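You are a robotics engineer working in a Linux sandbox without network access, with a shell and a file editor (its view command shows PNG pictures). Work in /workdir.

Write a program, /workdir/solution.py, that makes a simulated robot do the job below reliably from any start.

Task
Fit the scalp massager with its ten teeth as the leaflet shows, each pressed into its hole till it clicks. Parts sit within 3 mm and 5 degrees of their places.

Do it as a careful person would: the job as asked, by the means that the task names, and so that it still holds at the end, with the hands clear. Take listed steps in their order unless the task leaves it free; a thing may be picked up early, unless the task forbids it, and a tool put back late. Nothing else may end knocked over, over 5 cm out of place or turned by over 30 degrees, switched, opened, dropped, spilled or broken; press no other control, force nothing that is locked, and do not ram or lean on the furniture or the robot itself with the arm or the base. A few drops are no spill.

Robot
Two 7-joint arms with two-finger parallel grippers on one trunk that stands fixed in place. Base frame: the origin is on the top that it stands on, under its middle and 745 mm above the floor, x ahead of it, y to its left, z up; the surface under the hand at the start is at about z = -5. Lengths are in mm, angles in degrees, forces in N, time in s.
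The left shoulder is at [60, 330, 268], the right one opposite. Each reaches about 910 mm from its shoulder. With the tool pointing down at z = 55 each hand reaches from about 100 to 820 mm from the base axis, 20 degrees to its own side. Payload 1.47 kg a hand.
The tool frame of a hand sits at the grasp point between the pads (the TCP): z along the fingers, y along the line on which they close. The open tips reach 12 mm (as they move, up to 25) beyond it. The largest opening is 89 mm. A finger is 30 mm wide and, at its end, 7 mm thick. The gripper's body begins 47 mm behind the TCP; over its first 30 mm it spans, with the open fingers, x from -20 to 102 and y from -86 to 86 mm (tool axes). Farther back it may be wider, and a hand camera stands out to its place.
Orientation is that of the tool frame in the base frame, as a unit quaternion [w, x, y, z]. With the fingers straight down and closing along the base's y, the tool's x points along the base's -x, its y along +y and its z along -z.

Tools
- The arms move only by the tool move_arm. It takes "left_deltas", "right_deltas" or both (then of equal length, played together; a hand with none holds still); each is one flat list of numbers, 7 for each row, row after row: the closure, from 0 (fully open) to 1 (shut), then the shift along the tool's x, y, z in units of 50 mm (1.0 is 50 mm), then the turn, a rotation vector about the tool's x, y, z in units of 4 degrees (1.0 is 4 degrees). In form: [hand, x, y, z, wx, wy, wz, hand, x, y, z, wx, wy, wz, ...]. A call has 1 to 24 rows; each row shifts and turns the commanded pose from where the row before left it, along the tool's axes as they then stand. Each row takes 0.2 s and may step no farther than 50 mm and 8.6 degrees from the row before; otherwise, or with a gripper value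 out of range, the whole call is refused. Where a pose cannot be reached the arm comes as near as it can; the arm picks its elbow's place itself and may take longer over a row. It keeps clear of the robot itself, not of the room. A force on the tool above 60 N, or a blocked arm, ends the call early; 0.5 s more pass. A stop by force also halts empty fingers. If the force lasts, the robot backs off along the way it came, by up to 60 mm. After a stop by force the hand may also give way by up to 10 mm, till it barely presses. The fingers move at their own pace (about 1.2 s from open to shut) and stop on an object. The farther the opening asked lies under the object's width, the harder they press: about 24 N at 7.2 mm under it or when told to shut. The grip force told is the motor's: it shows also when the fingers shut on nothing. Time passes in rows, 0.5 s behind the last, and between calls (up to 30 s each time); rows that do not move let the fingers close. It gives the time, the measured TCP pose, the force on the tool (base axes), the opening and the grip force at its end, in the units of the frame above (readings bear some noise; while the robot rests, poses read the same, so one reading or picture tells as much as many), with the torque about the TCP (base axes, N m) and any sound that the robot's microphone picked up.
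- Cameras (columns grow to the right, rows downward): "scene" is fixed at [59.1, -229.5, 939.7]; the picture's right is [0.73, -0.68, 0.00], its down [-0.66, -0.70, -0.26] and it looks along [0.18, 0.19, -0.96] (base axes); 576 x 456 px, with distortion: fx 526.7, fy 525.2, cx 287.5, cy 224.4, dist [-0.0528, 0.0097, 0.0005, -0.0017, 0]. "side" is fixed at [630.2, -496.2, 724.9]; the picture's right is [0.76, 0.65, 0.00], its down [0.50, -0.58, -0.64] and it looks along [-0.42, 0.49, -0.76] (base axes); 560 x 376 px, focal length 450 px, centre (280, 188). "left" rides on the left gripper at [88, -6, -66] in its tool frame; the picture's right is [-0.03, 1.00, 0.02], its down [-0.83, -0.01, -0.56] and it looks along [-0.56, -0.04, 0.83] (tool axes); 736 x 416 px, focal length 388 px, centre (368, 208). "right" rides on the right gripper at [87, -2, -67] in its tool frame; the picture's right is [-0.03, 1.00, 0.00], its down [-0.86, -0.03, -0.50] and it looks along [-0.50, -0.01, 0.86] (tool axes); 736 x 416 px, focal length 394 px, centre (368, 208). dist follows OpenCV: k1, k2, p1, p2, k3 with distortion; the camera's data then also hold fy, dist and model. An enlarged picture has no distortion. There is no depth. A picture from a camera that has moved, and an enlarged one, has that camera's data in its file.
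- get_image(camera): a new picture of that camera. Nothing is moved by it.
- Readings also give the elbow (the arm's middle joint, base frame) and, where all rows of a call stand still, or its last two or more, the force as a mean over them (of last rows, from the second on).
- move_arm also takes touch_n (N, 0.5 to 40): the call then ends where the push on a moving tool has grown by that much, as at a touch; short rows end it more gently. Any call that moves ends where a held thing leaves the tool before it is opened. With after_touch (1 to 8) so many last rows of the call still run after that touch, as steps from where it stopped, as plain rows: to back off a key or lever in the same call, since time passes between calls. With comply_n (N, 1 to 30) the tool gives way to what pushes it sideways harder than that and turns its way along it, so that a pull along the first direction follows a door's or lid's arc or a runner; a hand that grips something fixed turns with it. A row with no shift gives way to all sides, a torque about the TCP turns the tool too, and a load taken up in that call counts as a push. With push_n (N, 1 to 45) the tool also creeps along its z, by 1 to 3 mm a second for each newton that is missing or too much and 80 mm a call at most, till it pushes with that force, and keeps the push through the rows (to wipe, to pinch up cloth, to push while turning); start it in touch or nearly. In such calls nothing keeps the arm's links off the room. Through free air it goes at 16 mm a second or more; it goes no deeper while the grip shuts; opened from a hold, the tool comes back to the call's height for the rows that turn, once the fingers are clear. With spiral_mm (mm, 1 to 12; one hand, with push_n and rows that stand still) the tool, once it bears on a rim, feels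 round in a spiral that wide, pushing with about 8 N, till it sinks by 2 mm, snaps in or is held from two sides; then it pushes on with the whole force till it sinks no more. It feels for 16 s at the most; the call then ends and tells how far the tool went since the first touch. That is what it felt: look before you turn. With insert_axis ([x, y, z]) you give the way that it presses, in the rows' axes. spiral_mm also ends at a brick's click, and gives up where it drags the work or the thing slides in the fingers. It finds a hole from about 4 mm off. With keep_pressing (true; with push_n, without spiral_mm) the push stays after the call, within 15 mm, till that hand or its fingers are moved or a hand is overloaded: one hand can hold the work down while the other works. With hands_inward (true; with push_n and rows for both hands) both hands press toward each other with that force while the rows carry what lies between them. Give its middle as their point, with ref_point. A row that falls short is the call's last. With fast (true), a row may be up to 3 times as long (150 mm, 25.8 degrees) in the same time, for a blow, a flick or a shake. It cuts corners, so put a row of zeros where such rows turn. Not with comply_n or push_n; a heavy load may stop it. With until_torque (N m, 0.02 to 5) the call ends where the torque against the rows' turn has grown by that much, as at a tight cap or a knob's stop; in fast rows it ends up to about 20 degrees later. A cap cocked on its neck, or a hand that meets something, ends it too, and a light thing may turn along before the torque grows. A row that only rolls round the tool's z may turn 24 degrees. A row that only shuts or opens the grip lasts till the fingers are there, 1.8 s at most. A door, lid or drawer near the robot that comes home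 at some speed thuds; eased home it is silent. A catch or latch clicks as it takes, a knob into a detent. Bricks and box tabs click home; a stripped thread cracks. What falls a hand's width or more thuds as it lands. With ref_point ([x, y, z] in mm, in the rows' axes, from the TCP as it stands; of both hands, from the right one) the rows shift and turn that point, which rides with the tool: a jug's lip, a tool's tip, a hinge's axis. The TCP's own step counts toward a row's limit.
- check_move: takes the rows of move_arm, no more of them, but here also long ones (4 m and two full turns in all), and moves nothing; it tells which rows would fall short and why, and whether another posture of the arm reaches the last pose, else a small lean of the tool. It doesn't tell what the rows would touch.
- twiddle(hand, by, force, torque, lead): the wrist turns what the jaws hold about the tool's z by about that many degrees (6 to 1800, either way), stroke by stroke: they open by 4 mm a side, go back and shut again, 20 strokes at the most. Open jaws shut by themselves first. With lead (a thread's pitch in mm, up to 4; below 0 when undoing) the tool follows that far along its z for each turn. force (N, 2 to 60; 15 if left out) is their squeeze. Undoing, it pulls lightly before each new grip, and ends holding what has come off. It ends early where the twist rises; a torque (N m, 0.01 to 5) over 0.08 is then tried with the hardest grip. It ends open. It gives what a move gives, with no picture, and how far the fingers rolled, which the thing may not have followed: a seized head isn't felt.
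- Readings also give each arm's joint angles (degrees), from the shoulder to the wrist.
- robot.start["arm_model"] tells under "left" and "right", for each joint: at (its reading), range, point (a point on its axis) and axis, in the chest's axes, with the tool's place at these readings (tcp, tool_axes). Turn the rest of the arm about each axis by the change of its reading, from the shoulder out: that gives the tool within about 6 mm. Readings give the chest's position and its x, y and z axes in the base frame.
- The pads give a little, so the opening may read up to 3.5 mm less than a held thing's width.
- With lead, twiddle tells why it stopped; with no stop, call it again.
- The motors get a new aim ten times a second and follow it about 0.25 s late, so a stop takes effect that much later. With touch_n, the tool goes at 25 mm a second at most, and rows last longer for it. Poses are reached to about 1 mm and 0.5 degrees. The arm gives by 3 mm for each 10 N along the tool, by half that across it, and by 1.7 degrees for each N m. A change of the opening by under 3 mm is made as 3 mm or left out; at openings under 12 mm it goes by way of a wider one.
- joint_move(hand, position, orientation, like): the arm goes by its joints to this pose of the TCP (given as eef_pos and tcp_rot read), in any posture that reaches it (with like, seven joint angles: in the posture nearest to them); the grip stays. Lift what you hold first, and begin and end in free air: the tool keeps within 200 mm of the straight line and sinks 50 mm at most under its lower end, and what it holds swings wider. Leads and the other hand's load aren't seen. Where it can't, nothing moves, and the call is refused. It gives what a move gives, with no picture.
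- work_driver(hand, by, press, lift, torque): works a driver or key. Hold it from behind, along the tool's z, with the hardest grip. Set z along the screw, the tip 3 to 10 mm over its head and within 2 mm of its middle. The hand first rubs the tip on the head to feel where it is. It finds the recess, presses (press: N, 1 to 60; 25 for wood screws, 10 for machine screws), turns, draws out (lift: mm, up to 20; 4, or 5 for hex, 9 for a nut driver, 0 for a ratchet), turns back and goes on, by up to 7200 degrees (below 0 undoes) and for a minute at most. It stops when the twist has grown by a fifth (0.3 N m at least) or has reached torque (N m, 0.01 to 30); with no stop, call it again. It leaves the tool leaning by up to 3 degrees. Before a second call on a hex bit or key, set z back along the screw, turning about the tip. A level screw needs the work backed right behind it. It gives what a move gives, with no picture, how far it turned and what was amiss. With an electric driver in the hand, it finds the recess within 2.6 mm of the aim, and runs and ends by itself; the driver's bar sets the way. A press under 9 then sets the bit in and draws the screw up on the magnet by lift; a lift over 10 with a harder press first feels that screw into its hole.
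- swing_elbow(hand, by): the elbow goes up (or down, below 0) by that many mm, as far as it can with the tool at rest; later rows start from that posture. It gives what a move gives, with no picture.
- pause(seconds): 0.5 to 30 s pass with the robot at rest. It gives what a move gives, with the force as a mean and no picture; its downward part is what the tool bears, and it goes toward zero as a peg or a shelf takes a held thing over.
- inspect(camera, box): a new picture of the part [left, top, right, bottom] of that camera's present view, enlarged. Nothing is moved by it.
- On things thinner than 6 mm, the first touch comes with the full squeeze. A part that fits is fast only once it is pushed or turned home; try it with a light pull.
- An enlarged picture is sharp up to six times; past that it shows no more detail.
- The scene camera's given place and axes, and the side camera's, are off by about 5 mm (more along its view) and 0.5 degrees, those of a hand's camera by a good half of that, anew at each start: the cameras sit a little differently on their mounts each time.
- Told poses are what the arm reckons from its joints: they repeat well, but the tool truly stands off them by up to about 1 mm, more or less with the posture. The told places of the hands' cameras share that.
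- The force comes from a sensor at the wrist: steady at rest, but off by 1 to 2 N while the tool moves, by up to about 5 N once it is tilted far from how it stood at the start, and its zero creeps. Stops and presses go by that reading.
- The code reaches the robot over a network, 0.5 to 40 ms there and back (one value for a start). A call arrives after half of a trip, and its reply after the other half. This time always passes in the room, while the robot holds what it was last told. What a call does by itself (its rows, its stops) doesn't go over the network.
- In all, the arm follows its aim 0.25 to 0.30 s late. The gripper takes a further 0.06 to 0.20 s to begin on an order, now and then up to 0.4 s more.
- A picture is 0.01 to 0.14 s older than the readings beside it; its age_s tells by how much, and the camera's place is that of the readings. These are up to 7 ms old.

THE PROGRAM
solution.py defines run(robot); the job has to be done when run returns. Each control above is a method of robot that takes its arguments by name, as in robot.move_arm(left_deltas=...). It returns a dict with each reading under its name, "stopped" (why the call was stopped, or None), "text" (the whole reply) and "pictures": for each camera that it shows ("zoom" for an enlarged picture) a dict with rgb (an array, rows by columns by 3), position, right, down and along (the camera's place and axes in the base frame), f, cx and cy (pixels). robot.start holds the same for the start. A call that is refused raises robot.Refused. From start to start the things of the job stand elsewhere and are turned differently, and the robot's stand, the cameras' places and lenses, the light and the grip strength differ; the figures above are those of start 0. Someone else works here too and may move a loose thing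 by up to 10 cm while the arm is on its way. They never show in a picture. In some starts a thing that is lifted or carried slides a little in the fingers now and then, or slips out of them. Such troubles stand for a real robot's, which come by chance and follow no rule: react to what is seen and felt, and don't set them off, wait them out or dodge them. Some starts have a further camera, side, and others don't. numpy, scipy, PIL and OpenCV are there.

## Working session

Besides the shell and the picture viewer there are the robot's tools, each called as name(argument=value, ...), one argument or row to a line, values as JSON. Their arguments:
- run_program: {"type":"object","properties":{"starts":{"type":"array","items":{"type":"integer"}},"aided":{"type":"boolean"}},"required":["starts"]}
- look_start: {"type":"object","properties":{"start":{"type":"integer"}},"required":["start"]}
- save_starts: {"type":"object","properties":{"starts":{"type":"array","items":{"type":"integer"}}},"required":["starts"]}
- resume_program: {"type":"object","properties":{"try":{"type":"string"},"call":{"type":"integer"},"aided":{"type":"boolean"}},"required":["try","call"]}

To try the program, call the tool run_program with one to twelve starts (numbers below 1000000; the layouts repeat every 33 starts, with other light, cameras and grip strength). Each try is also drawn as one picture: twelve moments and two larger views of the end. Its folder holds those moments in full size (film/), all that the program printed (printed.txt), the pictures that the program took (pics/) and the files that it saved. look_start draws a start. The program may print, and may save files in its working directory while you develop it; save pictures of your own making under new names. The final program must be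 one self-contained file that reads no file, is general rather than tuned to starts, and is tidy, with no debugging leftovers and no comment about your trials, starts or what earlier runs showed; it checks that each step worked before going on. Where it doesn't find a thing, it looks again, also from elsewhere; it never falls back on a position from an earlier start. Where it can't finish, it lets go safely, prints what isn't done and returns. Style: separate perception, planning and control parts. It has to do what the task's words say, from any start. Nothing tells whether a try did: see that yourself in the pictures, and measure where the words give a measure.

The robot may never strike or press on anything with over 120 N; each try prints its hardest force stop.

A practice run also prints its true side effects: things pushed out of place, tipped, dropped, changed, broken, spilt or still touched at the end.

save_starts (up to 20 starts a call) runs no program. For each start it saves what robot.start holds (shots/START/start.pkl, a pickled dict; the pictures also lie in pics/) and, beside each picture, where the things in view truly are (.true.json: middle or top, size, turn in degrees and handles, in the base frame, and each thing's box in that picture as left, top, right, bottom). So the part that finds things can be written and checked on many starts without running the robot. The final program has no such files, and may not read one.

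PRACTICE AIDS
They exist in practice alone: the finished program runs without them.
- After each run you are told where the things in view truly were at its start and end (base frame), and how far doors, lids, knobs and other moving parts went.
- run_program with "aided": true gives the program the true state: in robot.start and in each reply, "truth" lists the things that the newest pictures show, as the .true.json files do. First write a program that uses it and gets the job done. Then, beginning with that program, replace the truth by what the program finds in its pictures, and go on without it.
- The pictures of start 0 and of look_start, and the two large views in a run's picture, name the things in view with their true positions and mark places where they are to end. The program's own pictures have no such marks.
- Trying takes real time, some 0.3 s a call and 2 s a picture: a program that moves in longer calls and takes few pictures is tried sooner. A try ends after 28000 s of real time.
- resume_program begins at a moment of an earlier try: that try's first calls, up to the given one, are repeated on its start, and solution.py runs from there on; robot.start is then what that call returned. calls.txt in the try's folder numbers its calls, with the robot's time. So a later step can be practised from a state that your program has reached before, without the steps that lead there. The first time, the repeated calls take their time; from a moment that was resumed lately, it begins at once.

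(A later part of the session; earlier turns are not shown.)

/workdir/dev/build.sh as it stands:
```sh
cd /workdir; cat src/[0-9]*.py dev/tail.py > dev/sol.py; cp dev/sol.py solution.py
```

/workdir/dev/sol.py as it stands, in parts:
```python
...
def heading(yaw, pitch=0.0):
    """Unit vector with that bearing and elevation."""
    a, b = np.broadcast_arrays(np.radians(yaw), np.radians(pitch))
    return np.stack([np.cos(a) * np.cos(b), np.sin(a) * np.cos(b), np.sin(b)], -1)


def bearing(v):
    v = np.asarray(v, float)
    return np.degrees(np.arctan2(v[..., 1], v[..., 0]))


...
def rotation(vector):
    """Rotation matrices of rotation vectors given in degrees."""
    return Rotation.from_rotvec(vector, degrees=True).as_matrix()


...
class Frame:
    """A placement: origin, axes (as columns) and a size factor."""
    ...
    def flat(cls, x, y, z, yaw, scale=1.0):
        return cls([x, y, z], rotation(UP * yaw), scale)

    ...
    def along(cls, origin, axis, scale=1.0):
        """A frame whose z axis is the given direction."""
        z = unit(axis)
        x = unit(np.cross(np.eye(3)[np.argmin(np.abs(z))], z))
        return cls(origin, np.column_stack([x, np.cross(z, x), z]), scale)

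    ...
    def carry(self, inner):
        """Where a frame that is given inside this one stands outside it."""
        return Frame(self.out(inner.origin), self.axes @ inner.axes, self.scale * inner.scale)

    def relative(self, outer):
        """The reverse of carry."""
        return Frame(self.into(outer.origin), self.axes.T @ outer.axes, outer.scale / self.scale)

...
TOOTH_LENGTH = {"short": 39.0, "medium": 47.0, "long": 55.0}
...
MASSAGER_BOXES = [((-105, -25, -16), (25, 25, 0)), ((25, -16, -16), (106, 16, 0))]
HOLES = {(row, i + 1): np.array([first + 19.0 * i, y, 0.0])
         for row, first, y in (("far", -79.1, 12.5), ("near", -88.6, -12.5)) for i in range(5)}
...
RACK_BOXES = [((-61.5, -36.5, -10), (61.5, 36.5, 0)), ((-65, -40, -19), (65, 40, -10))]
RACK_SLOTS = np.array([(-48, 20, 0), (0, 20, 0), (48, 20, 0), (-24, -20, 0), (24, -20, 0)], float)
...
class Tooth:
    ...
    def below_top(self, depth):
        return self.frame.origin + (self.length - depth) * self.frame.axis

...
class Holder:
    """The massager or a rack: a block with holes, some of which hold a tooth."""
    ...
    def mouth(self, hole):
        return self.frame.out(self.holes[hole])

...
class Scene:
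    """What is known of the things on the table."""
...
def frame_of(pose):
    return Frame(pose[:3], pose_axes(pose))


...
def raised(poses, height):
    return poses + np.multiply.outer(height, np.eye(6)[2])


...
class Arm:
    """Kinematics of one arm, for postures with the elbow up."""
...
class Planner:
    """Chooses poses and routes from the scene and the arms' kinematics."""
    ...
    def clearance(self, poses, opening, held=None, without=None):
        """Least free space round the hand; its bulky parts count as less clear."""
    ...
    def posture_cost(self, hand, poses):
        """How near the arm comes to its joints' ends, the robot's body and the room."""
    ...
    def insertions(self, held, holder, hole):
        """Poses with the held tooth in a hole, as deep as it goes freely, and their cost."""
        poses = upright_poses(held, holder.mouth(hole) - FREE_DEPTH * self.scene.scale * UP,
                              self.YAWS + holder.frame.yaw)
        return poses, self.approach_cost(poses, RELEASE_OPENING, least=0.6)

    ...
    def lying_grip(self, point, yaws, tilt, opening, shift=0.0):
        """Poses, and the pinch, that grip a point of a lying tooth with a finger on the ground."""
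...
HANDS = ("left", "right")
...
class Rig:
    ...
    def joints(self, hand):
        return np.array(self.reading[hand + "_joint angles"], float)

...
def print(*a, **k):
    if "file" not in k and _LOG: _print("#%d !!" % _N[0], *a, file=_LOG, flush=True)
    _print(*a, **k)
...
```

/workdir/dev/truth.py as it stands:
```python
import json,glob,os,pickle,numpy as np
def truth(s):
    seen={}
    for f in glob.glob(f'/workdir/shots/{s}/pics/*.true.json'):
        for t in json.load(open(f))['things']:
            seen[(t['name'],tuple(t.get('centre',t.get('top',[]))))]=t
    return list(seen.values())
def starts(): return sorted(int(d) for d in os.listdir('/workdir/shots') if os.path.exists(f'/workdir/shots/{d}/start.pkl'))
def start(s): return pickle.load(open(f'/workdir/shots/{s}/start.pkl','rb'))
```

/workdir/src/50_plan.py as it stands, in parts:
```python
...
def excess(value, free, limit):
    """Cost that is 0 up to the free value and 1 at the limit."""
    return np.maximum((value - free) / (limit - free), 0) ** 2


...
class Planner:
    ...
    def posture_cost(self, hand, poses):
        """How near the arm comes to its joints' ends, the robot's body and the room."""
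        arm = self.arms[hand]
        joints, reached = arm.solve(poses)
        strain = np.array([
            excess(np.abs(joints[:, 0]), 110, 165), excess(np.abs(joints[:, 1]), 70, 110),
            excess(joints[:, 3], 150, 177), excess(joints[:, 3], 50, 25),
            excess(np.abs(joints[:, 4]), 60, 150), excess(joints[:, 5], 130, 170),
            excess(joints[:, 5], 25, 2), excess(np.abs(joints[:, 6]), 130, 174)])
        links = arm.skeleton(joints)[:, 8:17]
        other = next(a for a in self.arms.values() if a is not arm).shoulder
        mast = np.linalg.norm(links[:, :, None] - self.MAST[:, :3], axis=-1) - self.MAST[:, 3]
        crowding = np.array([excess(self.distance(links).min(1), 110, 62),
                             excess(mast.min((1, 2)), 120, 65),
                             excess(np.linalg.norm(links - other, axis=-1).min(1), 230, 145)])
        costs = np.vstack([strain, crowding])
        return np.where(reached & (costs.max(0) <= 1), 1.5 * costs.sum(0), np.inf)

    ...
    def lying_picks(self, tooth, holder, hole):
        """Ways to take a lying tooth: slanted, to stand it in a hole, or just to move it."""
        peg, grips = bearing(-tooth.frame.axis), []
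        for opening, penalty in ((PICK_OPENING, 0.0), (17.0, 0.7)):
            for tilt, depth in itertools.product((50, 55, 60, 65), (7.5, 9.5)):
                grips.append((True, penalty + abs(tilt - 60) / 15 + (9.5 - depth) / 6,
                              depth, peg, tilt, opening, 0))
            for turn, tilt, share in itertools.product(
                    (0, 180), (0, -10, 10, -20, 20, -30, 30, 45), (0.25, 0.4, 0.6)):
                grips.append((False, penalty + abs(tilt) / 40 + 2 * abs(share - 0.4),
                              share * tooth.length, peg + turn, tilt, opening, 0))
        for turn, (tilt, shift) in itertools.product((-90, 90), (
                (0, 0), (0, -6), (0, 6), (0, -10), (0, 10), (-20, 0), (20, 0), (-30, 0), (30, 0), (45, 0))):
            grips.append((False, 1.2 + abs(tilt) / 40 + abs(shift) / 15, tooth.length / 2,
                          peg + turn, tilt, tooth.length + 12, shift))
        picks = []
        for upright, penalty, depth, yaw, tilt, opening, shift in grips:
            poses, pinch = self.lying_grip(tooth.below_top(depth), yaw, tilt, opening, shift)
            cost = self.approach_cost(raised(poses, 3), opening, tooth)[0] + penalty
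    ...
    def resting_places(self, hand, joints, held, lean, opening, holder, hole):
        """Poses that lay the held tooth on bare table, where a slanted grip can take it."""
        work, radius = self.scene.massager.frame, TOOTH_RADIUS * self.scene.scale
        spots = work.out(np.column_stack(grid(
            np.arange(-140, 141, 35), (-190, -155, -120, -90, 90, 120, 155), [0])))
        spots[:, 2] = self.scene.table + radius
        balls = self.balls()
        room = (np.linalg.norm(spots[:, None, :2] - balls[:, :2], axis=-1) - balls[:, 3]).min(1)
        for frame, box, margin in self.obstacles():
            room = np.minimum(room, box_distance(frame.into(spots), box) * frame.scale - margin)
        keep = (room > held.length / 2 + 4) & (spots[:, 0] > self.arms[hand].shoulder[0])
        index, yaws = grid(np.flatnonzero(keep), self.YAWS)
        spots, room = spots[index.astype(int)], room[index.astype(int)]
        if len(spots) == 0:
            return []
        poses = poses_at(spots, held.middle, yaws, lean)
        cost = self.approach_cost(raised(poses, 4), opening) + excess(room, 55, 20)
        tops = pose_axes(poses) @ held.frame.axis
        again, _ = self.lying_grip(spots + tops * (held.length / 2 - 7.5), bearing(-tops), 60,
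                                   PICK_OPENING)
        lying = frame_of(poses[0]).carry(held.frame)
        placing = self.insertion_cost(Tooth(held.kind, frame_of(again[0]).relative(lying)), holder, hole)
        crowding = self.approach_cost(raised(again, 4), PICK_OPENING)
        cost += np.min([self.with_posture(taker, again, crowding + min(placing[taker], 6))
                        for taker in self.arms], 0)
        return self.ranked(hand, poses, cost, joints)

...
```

View /workdir/start0/pics/000_side.png

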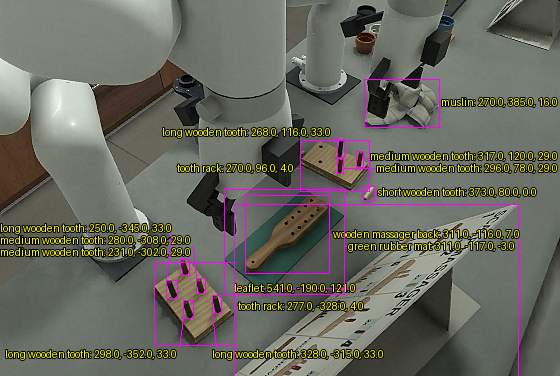

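run_program(
  starts=[0],
  aided=true,
)

```text
start 0: the program ran to its end; ended at 300 s after 229 calls; force stops 0; side effects: none; picture: runs/009_start0/film.png
truly, at the start (base frame, mm): long wooden tooth middle [328.0, -315.0, 33.0], turned 98.0 degrees; medium wooden tooth middle [231.0, -302.0, 29.0], turned -104.0 degrees; short wooden tooth middle [192.0, 67.0, 0.0], turned 173.0 degrees; medium wooden tooth middle [317.0, 120.0, 29.0], turned -27.0 degrees; long wooden tooth middle [268.0, 116.0, 33.0], turned -114.0 degrees; long wooden tooth middle [298.0, -352.0, 33.0], turned 164.0 degrees; medium wooden tooth middle [296.0, 78.0, 29.0], turned 138.0 degrees; short wooden tooth middle [373.0, 80.0, 0.0], turned -172.0 degrees; medium wooden tooth middle [280.0, -308.0, 29.0], turned -13.0 degrees; long wooden tooth middle [250.0, -345.0, 33.0], turned -121.0 degrees; leaflet middle [541.0, -190.0, 121.0], turned -99.0 degrees; tooth rack middle [270.0, 96.0, 4.0], turned -85.0 degrees; wooden massager back middle [311.0, -116.0, 7.0], turned -91.0 degrees; tooth rack middle [277.0, -328.0, 4.0], turned -98.0 degrees; green rubber mat middle [311.0, -117.0, -3.0], turned -91.0 degrees; muslin middle [270.0, 385.0, 16.0], its own corners [[353.0, 337.0, -5.0], [319.0, 447.0, -4.0], [216.0, 433.0, -5.0], [246.0, 257.0, -5.0]], 21% lying open
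truly, at the end (base frame, mm): long wooden tooth middle [328.0, -315.0, 33.0], turned 98.0 degrees; medium wooden tooth middle [231.0, -302.0, 29.0], turned -104.0 degrees; short wooden tooth middle [192.0, 67.0, 0.0], turned 173.0 degrees; medium wooden tooth middle [317.0, 120.0, 29.0], turned -27.0 degrees; long wooden tooth middle [268.0, 116.0, 33.0], turned -114.0 degrees; long wooden tooth middle [298.0, -352.0, 33.0], turned 164.0 degrees; medium wooden tooth middle [296.0, 78.0, 29.0], turned 138.0 degrees; short wooden tooth middle [434.0, 25.0, 0.0], turned -166.0 degrees; medium wooden tooth middle [280.0, -308.0, 29.0], turned -13.0 degrees; long wooden tooth middle [250.0, -345.0, 33.0], turned -121.0 degrees; wooden massager back middle [311.0, -116.0, 7.0], turned -91.0 degrees; tooth rack middle [270.0, 96.0, 4.0], turned -85.0 degrees; green rubber mat middle [311.0, -117.0, -3.0], turned -91.0 degrees; leaflet middle [541.0, -190.0, 121.0], turned -99.0 degrees; tooth rack middle [277.0, -328.0, 4.0], turned -98.0 degrees; muslin middle [270.0, 385.0, 16.0], its own corners [[353.0, 337.0, -5.0], [319.0, 447.0, -4.0], [216.0, 433.0, -5.0], [246.0, 257.0, -5.0]], 21% lying open
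Hole 3 of the far row: the fingers did not close on the tooth; trying again.
```

```bash
cd /workdir && cat runs/009_start0/log.txt | cut -c1-220 | head -90; tail -3 runs/009_start0/log.txt
```

```text
#0 fingers right 0.935 [0.277 -1.7 -0.854]
#0 fingers left 0.935 [1.01 -1.13 -1.9]
#0 first 0.954 [310.0 -115.0 15.0] 2.5
#5 fingers right 0.962 [0.241 -1.7 -0.766]
#5 massager [310.8 -116.3 15.0] -91.7 1.01 [0.653 0.728]
#11 measured [311.0 -116.0 14.9] -91.5 1.01 [0.433 0.753 0.591 0.711]
#16 fingers left 0.916 [0.974 -1.12 -1.9]
#17 rack [270.3 96.2 13.9] [empty long medium empty medium] [0.685 0.475 0.869]
#20 fingers right 0.97 [0.209 -1.7 -0.758]
#21 rack [276.3 -328.8 13.9] [medium medium long long long] [0.543 0.745]
#24 fingers left 0.889 [1.01 -1.11 -1.9]
#24 candidate short 0.999 [372.8 78.7 -0.256] 97.5
#24 candidate short 0.98 [191.6 67.4 -0.256] 82.5
#24 candidate short 0.503 [372.8 66.2 -0.256] 75.0
#24 candidate short 0.491 [189.1 54.9 -0.256] 97.5
#25 confirm [[372.5 79.1 -0.005] -83.2 0.839 157]
#26 confirm [[191.4 66.5 0.023] 81.9 0.828 157]
#26 pick left 4.4 [372.9 75.2 19.9 96.8 0 0] 24.0 [-0.042 0 20.0] False
#30 lying [[373.1 79.0 0.517] -83.2 0.841 143]
#33 ground -0.201 [-0.3 0.2 0.8]
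#35 grip 10.0 10.1 [0 0 0.1] [0.348 0.614 0.899 -0.024 0.057 0.409]
#36 rest 6.9 [437.0 19.0 20.5 105.0 -0.002 0.413]
#44 confirm [[435.8 22.2 0.959] -75.6 0.867 143]
#44 pick left 4.2 [436.8 18.3 20.8 104.4 0 0] 24.0 [-0.042 0 20.0] False
#48 lying [[435.7 21.6 1.3] -75.5 0.878 144]
#54 ground -0.901 [0 -0.1 0.7]
#56 grip 10.0 10.1 [-0.2 0.1 -0.1] [0.146 0.402 -0.201 0.245 0.181 -0.14]
#57 rest 7.0 [436.8 18.7 19.4 105.0 0.182 -0.139]
#65 confirm [[436.0 23.0 1.6] -75.5 0.905 144]
#65 pick left 4.2 [437.0 19.1 21.5 104.5 0 0] 24.0 [-0.042 0 20.0] False
#69 lying [[436.0 22.8 1.7] -75.5 0.909 144]
#75 ground -1.3 [-0.2 0.2 0.5]
#77 grip 10.0 10.1 [-0.1 0 0] [0.1 0.339 -0.283 -0.295 0.181 -0.141]
#78 rest 7.0 [436.8 18.7 19.3 105.0 0.183 -0.138]
#86 confirm [[436.7 22.8 2.2] -75.4 0.89 144]
#86 pick left 4.2 [437.7 18.9 22.1 104.6 0 0] 24.0 [-0.042 0 20.0] False
#90 lying [[436.6 22.9 2.1] -75.4 0.89 144]
#93 ground -1.7 [0.1 0.3 0.6]
#95 grip 10.0 10.1 [-0.1 0.2 0] [-0.432 -0.002 -0.926 0.209 -0.042 0.322]
#96 rest 7.2 [436.3 18.3 18.7 105.0 -0.043 0.321]
#104 confirm [[435.3 21.5 3.1] -75.3 0.869 143]
#104 pick right 4.1 [436.2 17.8 22.9 284.7 0 0] 24.0 [-0.042 0 20.0] False
#110 lying [[433.6 25.5 2.5] -75.2 0.842 127]
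#116 ground -2.9 [0.2 -0.3 0.6]
#118 grip 0 10.1 [0.2 -0.3 0.7] [-0.575 -1.06 -2.8 -0.026 0.021 -0.161]
#120 !! Hole 3 of the far row: the fingers did not close on the tooth; trying again.
#124 candidate short 0.998 [451.0 -64.7 -0.256] 82.5
#124 candidate short 0.534 [448.5 -77.2 -0.256] 97.5
#124 candidate short 0.464 [451.0 -52.2 -0.256] 105.0
#125 confirm [[450.3 -64.8 -0.041] -97.4 0.836 161]
#125 pick right 6.1 [444.3 -64.0 17.4 -7.4 0 0] 51.4 [-6.0 0 17.4] False
#129 lying [[450.5 -64.4 0.34] -97.7 0.835 155]
#135 ground -0.97 [-0.2 -0.5 1]
#137 grip 39.6 39.4 [0.1 -0.3 0.2] [-0.181 -0.562 1.03 -0.448 0.008 0.114]
#138 rest 7.0 [429.5 21.5 18.2 0 -0.008 0.114]
#146 confirm [[434.5 21.9 0.293] -89.6 0.905 155]
#146 pick left 4.3 [434.5 17.9 20.2 90.4 0 0] 24.0 [-0.042 0 20.0] False
#152 lying [[436.0 21.5 0.74] -89.8 0.875 143]
#158 ground -0.523 [-0.2 0.1 0.4]
#160 grip 10.0 10.1 [-0.3 0.2 0] [0.09 -0.41 0.477 -0.16 -0.081 -0.081]
#161 rest 6.9 [436.9 18.0 20.1 105.0 -0.057 -0.099]
#169 confirm [[436.0 23.6 1.7] -75.3 0.903 143]
#169 pick left 4.2 [437.0 19.8 21.6 104.7 0 0] 24.0 [-0.042 0 20.0] False
#173 lying [[435.9 23.8 1.7] -75.3 0.895 144]
#178 ground -1.4 [-0.3 0.3 0.3]
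#180 grip 10.0 10.1 [-0.3 0.2 -0.2] [-0.29 -0.087 -0.514 0.146 0 0]
#181 rest 7.1 [436.4 18.2 19.1 105.0 0 0]
#189 confirm [[435.4 22.0 2.4] -75.3 0.903 144]
#189 pick left 4.2 [436.4 18.2 22.2 104.7 0 0] 24.0 [-0.042 0 20.0] False
#193 lying [[435.5 21.8 2.1] -75.3 0.885 144]
#199 ground -1.9 [-0.4 0.3 0.4]
#201 grip 10.0 10.1 [-0.3 0.2 -0.1] [0.376 -0.055 -1.02 0.175 0 0]
#202 rest 7.2 [437.1 18.3 18.6 105.0 0 0]
#210 confirm [[436.0 21.8 2.6] -75.3 0.883 144]
#210 pick left 4.1 [437.0 18.0 22.5 104.7 0 0] 24.0 [-0.042 0 20.0] False
#214 lying [[435.9 21.9 2.3] -75.3 0.884 144]
#218 ground -1.9 [-0.5 0.1 0.3]
#220 grip 10.0 10.1 [-0.6 0.1 -0.2] [-0.587 0.325 -0.846 0.262 0 0]
#221 rest 7.2 [436.1 18.7 18.8 105.0 0 0]
#229 confirm [[435.1 22.8 2.5] -75.3 0.886 144]
#229 real 272.1 cpu 44.7
#221 rest 7.2 [436.1 18.7 18.8 105.0 0 0]
#229 confirm [[435.1 22.8 2.5] -75.3 0.886 144]
#229 real 272.1 cpu 44.7
```

View /workdir/runs/009_start0/film.png

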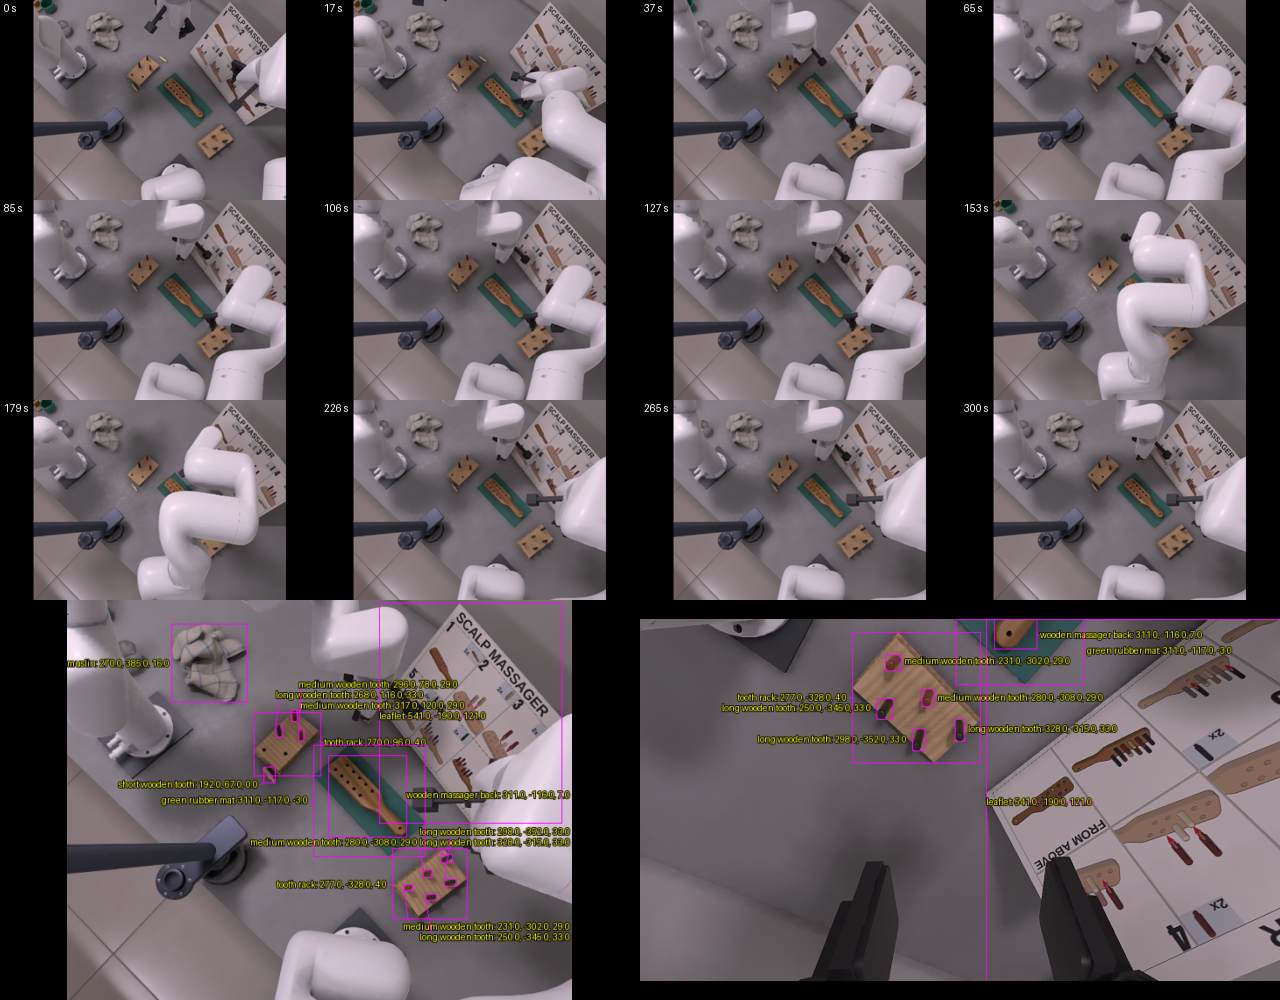

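```bash
cd /workdir && ls dev; cat dev/t_plan.py 2>/dev/null | head -60; python3 - <<'E'
import pickle
calls,views=pickle.load(open('runs/009_start0/calls.pkl','rb'))
for i in range(104,126):
    n,k,r=calls[i]
    t=[(x.get('centre') or x.get('middle'),x.get('turn') ) for x in r.get('truth',[]) if 'short' in x['name']]
    print(i,n,r.get('time'),r.get('right_eef_pos'),r.get('right_grip_width'),t)
print(calls[110][2]['truth'][0])
E
```

```text
base.py
build.sh
fing.py
lf.py
m.png
m2.png
mont.py
show.py
shp.py
sol.py
t_coarse.py
tail.py
truth.py
104 inspect None None None [([192.0, 67.0, 0.0], None), ([435.0, 24.0, 0.0], None)]
105 move_arm 137.0 [295.9, -303.4, 195.6] 24.0 [([192.0, 67.0, 0.0], None), ([435.0, 24.0, 0.0], None)]
106 check_move None None None [([192.0, 67.0, 0.0], None), ([435.0, 24.0, 0.0], None)]
107 move_arm 140.2 [295.9, -303.4, 195.6] 24.0 [([192.0, 67.0, 0.0], None), ([435.0, 24.0, 0.0], None)]
108 check_move None None None [([192.0, 67.0, 0.0], None), ([435.0, 24.0, 0.0], None)]
109 move_arm 142.9 [436.0, 18.4, 60.8] 24.0 [([192.0, 67.0, 0.0], None), ([435.0, 24.0, 0.0], None)]
110 inspect None None None [([192.0, 67.0, 0.0], None), ([435.0, 24.0, 0.0], None)]
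111 move_arm 144.0 [434.5, 21.1, 46.2] 24.0 [([192.0, 67.0, 0.0], None), ([449.0, -44.0, 0.0], None)]
112 move_arm 144.9 [435.3, 21.4, 46.0] 24.0 [([192.0, 67.0, 0.0], None), ([452.0, -64.0, 0.0], None)]
113 move_arm 145.9 [434.8, 22.3, 46.8] 24.0 [([192.0, 67.0, 0.0], None), ([452.0, -64.0, 0.0], None)]
114 move_arm 146.8 [433.9, 21.6, 45.7] 24.0 [([192.0, 67.0, 0.0], None), ([452.0, -64.0, 0.0], None)]
115 move_arm 148.8 [434.4, 21.2, 26.6] 24.0 [([192.0, 67.0, 0.0], None), ([452.0, -64.0, 0.0], None)]
116 move_arm 151.9 [434.0, 20.7, 19.4] 24.0 [([192.0, 67.0, 0.0], None), ([452.0, -64.0, 0.0], None)]
117 move_arm 152.7 [434.0, 20.7, 19.5] 24.0 [([192.0, 67.0, 0.0], None), ([452.0, -64.0, 0.0], None)]
118 move_arm 153.9 [434.0, 20.7, 19.5] 0.0 [([192.0, 67.0, 0.0], None), ([452.0, -64.0, 0.0], None)]
119 move_arm 155.2 [434.0, 20.7, 19.4] 24.0 [([192.0, 67.0, 0.0], None), ([452.0, -64.0, 0.0], None)]
120 move_arm 156.6 [433.8, 20.5, 59.9] 24.0 [([192.0, 67.0, 0.0], None), ([452.0, -64.0, 0.0], None)]
121 check_move None None None [([192.0, 67.0, 0.0], None), ([452.0, -64.0, 0.0], None)]
122 move_arm 159.0 [316.3, -112.2, 230.4] 24.0 [([192.0, 67.0, 0.0], None), ([452.0, -64.0, 0.0], None)]
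123 move_arm 160.8 [316.4, -112.2, 230.4] 88.4 [([192.0, 67.0, 0.0], None), ([452.0, -64.0, 0.0], None)]
124 get_image None None None [([192.0, 67.0, 0.0], None), ([452.0, -64.0, 0.0], None)]
125 inspect None None None [([192.0, 67.0, 0.0], None), ([452.0, -64.0, 0.0], None)]
{'name': 'long wooden tooth', 'centre': [328.0, -315.0, 33.0], 'size': [11.0, 11.0, 56.0], 'yaw': 98.0, 'tilt': 0, 'foot_top_z': [5.0, 61.0]}
```

```bash
cd /workdir && cat > dev/off.py <<'E'
import sys,time; sys.path.insert(0,'/workdir/dev')
from sol import *
import sol
sol.note=lambda *a:None
import builtins; print=builtins.print
from truth import truth,start,starts
np.set_printoptions(precision=1,suppress=True,linewidth=200)
def scene_of(s,things=None):
    T=things or truth(s); st=start(s)
    chest=np.array(st['chest position'],float)
    arms={h:Arm(h,st['arm_model'][h],chest) for h in HANDS}
    sc=Scene()
    m=[t for t in T if 'massager' in t['name']][0]
    k=m['size'][0]/210.4; sc.scale=k
    top=m['centre'][2]+8*k; sc.table=top-20*k
    sc.massager=Holder(Frame.flat(*m['centre'][:2],top,m['yaw'],k),HOLES,MASSAGER_BOXES)
    for t in T:
        if 'mat' in t['name'].split():
            a,b=t['size'][:2]; sc.mat=(Frame.flat(*t['centre'][:2],sc.table+4*k,t['yaw']),((-a/2,-b/2,-5),(a/2,b/2,0)))
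        if t['name']=='leaflet':
            q=t['size'][0]/420; c=np.array(t['centre'])-heading(t['yaw']+90)*t['size'][1]/2
            sc.leaflet=Frame.flat(c[0],c[1],sc.table,t['yaw'],q).carry(Frame([0,0,0],rotation([60,0,0])))
    teeth=[t for t in T if 'wooden tooth' in t['name']]
    for t in T:
        if t['name']=='tooth rack':
            best=None
            for turn in (0,180):
                r=Holder(Frame.flat(*t['centre'][:2],sc.table+19*k,t['yaw']+turn,k),dict(enumerate(RACK_SLOTS)),RACK_BOXES)
                for u in teeth:
                    for h in r.holes:
                        if u['tilt']<20 and np.linalg.norm(r.mouth(h)[:2]-u['centre'][:2])<6: r.filled[h]=u['name'].split()[0]
                if best is None or len(r.filled)>len(best.filled): best=r
            sc.racks.append(best)
    for u in teeth:
        if u['tilt']>60:
            ax=heading(u['yaw']+90,-1.2); kind=u['name'].split()[0]
            sc.loose.append(Tooth(kind,Frame.along(np.r_[u['centre'][:2],sc.table+5*k]-ax*TOOTH_LENGTH[kind]*k/2,ax,k)))
    return sc,Planner(arms,sc),st
E
cat > dev/t1.py <<'E'
from off import *
sc,P,st=scene_of(0)
print([ (t['name'],t['size']) for t in truth(0) if t['name']=='leaflet'], sc.leaflet.origin)
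for tooth in sc.loose:
  print(tooth.middle,bearing(tooth.frame.axis))
  peg=bearing(-tooth.frame.axis)
  for tilt in (45,50,55,60,65):
    poses,pinch=P.lying_grip(tooth.below_top(7.5),peg,tilt,24)
    held=Tooth(tooth.kind,frame_of(poses[0]).relative(tooth.frame))
    ip,c=P.insertions(held,sc.massager,('far',3))
    print(tilt,poses[0],pinch,'clear',P.clearance(raised(poses,3),24,without=tooth),'held',held.frame.origin,held.frame.axis)
    print('  ins',ip[0],P.clearance(ip,14.5))
    print('  post',P.posture_cost('left',poses),P.posture_cost('right',poses),P.posture_cost('left',ip),P.posture_cost('right',ip))
E
cd dev; python3 t1.py
```

```text
[('leaflet', [398.0, 183.0, 252.0])] [ 450.6 -175.7   -5.1]
[192.   67.   -0.1] -96.99999999999999
45 [191.3  61.2  23.4  83.  -44.7   5.5] [-12.3   0.   21.4] clear [2.9] held [-34.4  -0.   -1.7] [0.7 0.  0.7]
  ins [324.  -98.3  33.6 -91.  136.2  -2.4] [-83.9 -83.9 -83.9 -83.9 -83.9 -83.9 -83.9 -83.9 -83.9 -83.9 -83.9 -83.9 -83.9 -83.9 -83.9 -83.9 -83.9 -83.9 -83.9 -83.9 -83.9 -83.9 -83.9 -83.9]
  post [2.3] [inf] [inf inf inf inf inf inf inf inf inf inf inf inf inf inf inf inf inf inf inf inf inf inf inf inf] [inf inf inf inf inf inf inf inf inf inf inf inf inf inf inf inf inf inf inf inf inf inf inf inf]
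50 [191.5  62.9  22.8  83.  -49.6   6.1] [-12.5   0.   21. ] clear [2.9] held [-32.6  -0.   -3.9] [0.6 0.  0.8]
  ins [324.  -97.6  32.  -91.  141.2  -2.5] [-90. -90. -90. -90. -90. -90. -90. -90. -90. -90. -90. -90. -90. -90. -90. -90. -90. -90. -90. -90. -90. -90. -90. -90.]
  post [2.7] [inf] [inf inf inf inf inf inf inf inf inf inf inf inf inf inf inf inf inf inf inf inf inf inf inf inf] [inf inf inf inf inf inf inf inf inf inf inf inf inf inf inf inf inf inf inf inf inf inf inf inf]
55 [191.7  64.3  21.9  83.  -54.6   6.7] [-12.7   0.   20.6] clear [2.5] held [-30.5  -0.   -6. ] [0.6 0.  0.8]
  ins [324.  -96.6  30.5 -91.  146.2  -2.6] [-95.2 -95.2 -95.2 -95.2 -95.2 -95.2 -95.2 -95.2 -95.2 -95.2 -95.2 -95.2 -95.2 -95.2 -95.2 -95.2 -95.2 -95.2 -95.2 -95.2 -95.2 -95.2 -95.2 -95.2]
  post [3.1] [inf] [inf inf inf inf inf inf inf inf inf inf inf inf inf inf inf inf inf inf inf inf inf inf inf inf] [inf inf inf inf inf inf inf inf inf inf inf inf inf inf inf inf inf inf inf inf inf inf inf inf]
60 [191.8  65.6  20.8  83.  -59.6   7.3] [-12.9   0.   20. ] clear [0.3] held [-28.3  -0.   -8.1] [0.5 0.  0.9]
  ins [324.  -95.5  29.2 -91.  151.2  -2.6] [-99.3 -99.3 -99.3 -99.3 -99.3 -99.3 -99.3 -99.3 -99.3 -99.3 -99.3 -99.3 -99.3 -99.3 -99.3 -99.3 -99.3 -99.3 -99.3 -99.3 -99.3 -99.3 -99.3 -99.3]
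  post [inf] [inf] [inf inf inf inf inf inf inf inf inf inf inf inf inf inf inf inf inf inf inf inf inf inf inf inf] [inf inf inf inf inf inf inf inf inf inf inf inf inf inf inf inf inf inf inf inf inf inf inf inf]
65 [191.9  66.5  19.5  83.  -64.5   7.9] [-13.    0.   19.1] clear [-2.] held [-25.9  -0.  -10.2] [0.4 0.  0.9]
  ins [324.  -94.2  28.3 -91.  156.2  -2.7] [-102.4 -102.4 -102.4 -102.4 -102.4 -102.4 -102.4 -102.4 -102.4 -102.4 -102.4 -102.4 -102.4 -102.4 -102.4 -102.4 -102.4 -102.4 -102.4 -102.4 -102.4 -102.4 -102.4 -102.4]
  post [inf] [2.4] [inf inf inf inf inf inf inf inf inf inf inf inf inf inf inf inf inf inf inf inf inf inf inf inf] [inf inf inf inf inf inf inf inf inf inf inf inf inf inf inf inf inf inf inf inf inf inf inf inf]
[373.   80.   -0.1] -82.0
45 [373.8  74.3  23.4  98.  -44.6  -6.3] [-12.3   0.   21.4] clear [2.9] held [-34.4  -0.   -1.7] [ 0.7 -0.   0.7]
  ins [324.  -98.3  33.6 -91.  136.2  -2.4] [-83.9 -83.9 -83.9 -83.9 -83.9 -83.9 -83.9 -83.9 -83.9 -83.9 -83.9 -83.9 -83.9 -83.9 -83.9 -83.9 -83.9 -83.9 -83.9 -83.9 -83.9 -83.9 -83.9 -83.9]
  post [0.8] [0.4] [inf inf inf inf inf inf inf inf inf inf inf inf inf inf inf inf inf inf inf inf inf inf inf inf] [inf inf inf inf inf inf inf inf inf inf inf inf inf inf inf inf inf inf inf inf inf inf inf inf]
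50 [373.6  75.9  22.8  98.  -49.5  -7. ] [-12.5   0.   21. ] clear [2.9] held [-32.6  -0.   -3.9] [ 0.6 -0.   0.8]
  ins [324.  -97.6  32.  -91.  141.2  -2.5] [-90. -90. -90. -90. -90. -90. -90. -90. -90. -90. -90. -90. -90. -90. -90. -90. -90. -90. -90. -90. -90. -90. -90. -90.]
  post [1.1] [0.4] [inf inf inf inf inf inf inf inf inf inf inf inf inf inf inf inf inf inf inf inf inf inf inf inf] [inf inf inf inf inf inf inf inf inf inf inf inf inf inf inf inf inf inf inf inf inf inf inf inf]
55 [373.4  77.3  21.9  98.  -54.5  -7.7] [-12.7   0.   20.6] clear [2.9] held [-30.5   0.   -6. ] [ 0.6 -0.   0.8]
  ins [324.  -96.6  30.5 -91.  146.2  -2.6] [-95.2 -95.2 -95.2 -95.2 -95.2 -95.2 -95.2 -95.2 -95.2 -95.2 -95.2 -95.2 -95.2 -95.2 -95.2 -95.2 -95.2 -95.2 -95.2 -95.2 -95.2 -95.2 -95.2 -95.2]
  post [1.3] [0.4] [inf inf inf inf inf inf inf inf inf inf inf inf inf inf inf inf inf inf inf inf inf inf inf inf] [inf inf inf inf inf inf inf inf inf inf inf inf inf inf inf inf inf inf inf inf inf inf inf inf]
60 [373.2  78.6  20.8  98.  -59.4  -8.4] [-12.9   0.   20. ] clear [2.9] held [-28.3  -0.   -8.1] [ 0.5 -0.   0.9]
  ins [324.  -95.5  29.2 -91.  151.2  -2.6] [-99.3 -99.3 -99.3 -99.3 -99.3 -99.3 -99.3 -99.3 -99.3 -99.3 -99.3 -99.3 -99.3 -99.3 -99.3 -99.3 -99.3 -99.3 -99.3 -99.3 -99.3 -99.3 -99.3 -99.3]
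  post [1.6] [0.5] [inf inf inf inf inf inf inf inf inf inf inf inf inf inf inf inf inf inf inf inf inf inf inf inf] [inf inf inf inf inf inf inf inf inf inf inf inf inf inf inf inf inf inf inf inf inf inf inf inf]
65 [373.1  79.5  19.5  98.  -64.4  -9. ] [-13.    0.   19.1] clear [2.9] held [-25.9  -0.  -10.2] [ 0.4 -0.   0.9]
  ins [324.  -94.2  28.3 -91.  156.2  -2.7] [-102.4 -102.4 -102.4 -102.4 -102.4 -102.4 -102.4 -102.4 -102.4 -102.4 -102.4 -102.4 -102.4 -102.4 -102.4 -102.4 -102.4 -102.4 -102.4 -102.4 -102.4 -102.4 -102.4 -102.4]
  post [2.1] [inf] [inf inf inf inf inf inf inf inf inf inf inf inf inf inf inf inf inf inf inf inf inf inf inf inf] [inf inf inf inf inf inf inf inf inf inf inf inf inf inf inf inf inf inf inf inf inf inf inf inf]
```

```bash
cd /workdir && python3 - <<'E'
import re
p='src/50_plan.py'; s=open(p).read()
s=s.replace("peg, grips = bearing(-tooth.frame.axis), []","along, grips = bearing(tooth.frame.axis), []")
s=s.replace("depth, peg, tilt, opening, 0))","depth, along, tilt, opening, 0))").replace("peg + turn","along + turn")
s=s.replace("bearing(-tops), 60","bearing(tops), 60")
s=s.replace("excess(joints[:, 3], 150, 177), excess(joints[:, 3], 50, 25),","excess(joints[:, 3], 150, 177), excess(joints[:, 3], 120, 25),")
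open(p,'w').write(s)
E
sh dev/build.sh; cd dev; sed -i 's/bearing(-tooth.frame.axis)/bearing(tooth.frame.axis)/' t1.py; python3 t1.py | tail -16
```

```text
[373.   80.   -0.1] -82.0
45 [375.6  61.5  23.4 -82.   44.6   6.3] [-12.3   0.   21.4] clear [2.9] held [10.8  0.  43.5] [-0.7  0.  -0.7]
  ins [324.8 -50.7  46.4 -91.  -46.2   0.8] [-2.7 -9.8 -2.7 -2.7  2.8  2.8  2.8  2.8  2.8  2.8  0.3 -3.9 -3.9  0.3  2.   2.8 -3.9 -6.6 -6.6 -3.5  2.8  2.8  2.8  2.8]
  post [0.8] [0.3] [0.5 1.1 inf inf 0.8 0.3 0.1 0.  0.  0.1 0.3 0.3 0.5 0.7 0.8 0.8 0.9 1.  0.8 0.4 0.1 0.  0.  0.1] [0.  0.  0.  0.  0.  0.1 0.4 1.  1.9 inf 1.9 1.  0.4 0.1 0.  0.  0.3 0.6 0.6 0.4 0.1 0.1 0.1 0. ]
50 [375.8  59.9  22.8 -82.   49.5   7. ] [-12.5   0.   21. ] clear [2.9] held [ 8.5  0.  45.1] [-0.7  0.  -0.8]
  ins [324.8 -51.3  48.1 -91.  -41.2   0.7] [-2.1 -9.2 -2.1 -2.1  3.9  3.9  3.9  3.9  3.9  3.9  3.9 -2.7 -2.7  3.9  3.9  3.9  0.3 -2.4 -2.4  0.7  3.9  3.9  3.9  3.9]
  post [0.9] [0.5] [0.4 1.1 inf 1.8 0.7 0.2 0.  0.  0.  0.  0.1 0.2 0.4 0.5 0.6 0.5 0.5 0.5 0.3 0.1 0.  0.  0.  0.1] [0.  0.  0.  0.  0.  0.  0.3 0.9 1.7 inf 1.7 0.9 0.3 0.  0.  0.  0.1 0.2 0.2 0.1 0.  0.  0.  0. ]
55 [376.   58.4  21.9 -82.   54.5   7.7] [-12.7   0.   20.6] clear [2.9] held [ 6.2  0.  46.4] [-0.6  0.  -0.8]
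  ins [324.8 -52.2  49.6 -91.  -36.2   0.6] [ 2.9 -5.4  4.7  4.7  5.1  5.1  5.1  5.1  5.1  5.1  5.1  4.1  4.1  5.1  5.1  5.1  5.   2.4  2.4  5.4  5.1  5.1  5.1  5.1]
  post [0.9] [0.7] [0.3 1.2 inf 2.1 0.6 0.1 0.  0.  0.  0.  0.1 0.2 0.2 0.3 0.4 0.4 0.3 0.2 0.1 0.  0.  0.  0.  0.1] [0.  0.  0.  0.  0.  0.  0.3 0.7 1.8 inf 1.8 0.7 0.3 0.  0.  0.  0.  0.  0.  0.  0.  0.  0.  0. ]
60 [376.2  57.2  20.8 -82.   59.4   8.4] [-12.9   0.   20. ] clear [2.9] held [ 3.7  0.  47.3] [-0.5  0.  -0.9]
  ins [324.8 -53.3  50.9 -91.  -31.2   0.5] [ 3.2 -0.7  6.4  6.4  6.4  6.4  6.4  6.4  6.4  6.4  6.4  6.4  6.4  6.4  6.4  6.4  6.4  7.8  7.8  8.   6.4  6.4  6.4  6.4]
  post [1.1] [1.] [0.2 1.2 inf 2.1 0.7 0.1 0.  0.  0.  0.  0.  0.1 0.2 0.2 0.3 0.2 0.2 0.1 0.1 0.  0.  0.  0.  0. ] [0.  0.  0.  0.  0.  0.  0.2 0.8 2.  inf 2.  0.8 0.2 0.  0.  0.  0.  0.  0.  0.  0.  0.  0.  0. ]
65 [376.3  56.2  19.5 -82.   64.4   9. ] [-13.    0.   19.1] clear [-1.3] held [ 1.1  0.  47.8] [-0.4  0.  -0.9]
  ins [324.7 -54.5  51.9 -91.  -26.2   0.5] [ 5.   3.4  7.5  7.5  7.5  7.5  7.5  7.5  7.5  7.5  7.5  7.5  7.5  7.5  7.5  7.5  7.5  9.7 11.4  9.7  7.5  7.5  7.5  7.5]
  post [1.4] [1.4] [0.2 1.  inf inf 0.6 0.1 0.  0.  0.  0.  0.  0.1 0.1 0.1 0.2 0.2 0.1 0.1 0.  0.  0.  0.  0.  0. ] [0.  0.  0.  0.  0.  0.  0.2 0.8 2.  inf 2.  0.8 0.2 0.  0.  0.  0.  0.  0.  0.  0.  0.  0.  0. ]
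```

run_program(
  starts=[0],
  aided=true,
)

```text
start 0: the program ran to its end; ended at 444 s after 451 calls; force stops 0; side effects: none; picture: runs/010_start0/film.png
truly, at the start (base frame, mm): long wooden tooth middle [328.0, -315.0, 33.0], turned 98.0 degrees; medium wooden tooth middle [231.0, -302.0, 29.0], turned -104.0 degrees; short wooden tooth middle [192.0, 67.0, 0.0], turned 173.0 degrees; medium wooden tooth middle [317.0, 120.0, 29.0], turned -27.0 degrees; long wooden tooth middle [268.0, 116.0, 33.0], turned -114.0 degrees; long wooden tooth middle [298.0, -352.0, 33.0], turned 164.0 degrees; medium wooden tooth middle [296.0, 78.0, 29.0], turned 138.0 degrees; short wooden tooth middle [373.0, 80.0, 0.0], turned -172.0 degrees; medium wooden tooth middle [280.0, -308.0, 29.0], turned -13.0 degrees; long wooden tooth middle [250.0, -345.0, 33.0], turned -121.0 degrees; leaflet middle [541.0, -190.0, 121.0], turned -99.0 degrees; tooth rack middle [270.0, 96.0, 4.0], turned -85.0 degrees; wooden massager back middle [311.0, -116.0, 7.0], turned -91.0 degrees; tooth rack middle [277.0, -328.0, 4.0], turned -98.0 degrees; green rubber mat middle [311.0, -117.0, -3.0], turned -91.0 degrees; muslin middle [270.0, 385.0, 16.0], its own corners [[353.0, 337.0, -5.0], [319.0, 447.0, -4.0], [216.0, 433.0, -5.0], [246.0, 257.0, -5.0]], 21% lying open
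truly, at the end (base frame, mm): long wooden tooth middle [328.0, -315.0, 33.0], turned 98.0 degrees; medium wooden tooth middle [231.0, -302.0, 29.0], turned -104.0 degrees; short wooden tooth middle [299.0, -63.0, 26.0], turned 73.0 degrees; medium wooden tooth middle [324.0, -54.0, 30.0], turned 45.0 degrees; long wooden tooth middle [268.0, 116.0, 33.0], turned -114.0 degrees; long wooden tooth middle [298.0, -352.0, 33.0], turned 164.0 degrees; medium wooden tooth middle [324.0, -93.0, 30.0], turned 106.0 degrees; short wooden tooth middle [324.0, -73.0, 26.0], turned 45.0 degrees; medium wooden tooth middle [280.0, -308.0, 29.0], turned -13.0 degrees; long wooden tooth middle [250.0, -345.0, 33.0], turned -121.0 degrees; tooth rack middle [277.0, -328.0, 4.0], turned -98.0 degrees; leaflet middle [541.0, -190.0, 121.0], turned -99.0 degrees
Hole 2 of the near row: no medium tooth is in reach; trying again.
Hole 2 of the near row: no medium tooth is in reach; trying again.
Hole 2 of the near row: no medium tooth is in reach; trying again.
Hole 2 of the near row: no medium tooth is in reach; trying again.
Hole 2 of the near row: no medium tooth is in reach; trying again.
Hole 2 of the near row: no medium tooth is in reach; trying again.
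Hole 2 of the near row: no medium tooth is in reach; trying again.
Hole 2 of the near row: no medium tooth is in reach; trying again.
Hole 2 of the near row: no medium tooth is in reach; trying again.
Hole 2 of the near row: no medium tooth is in reach; trying again.
```

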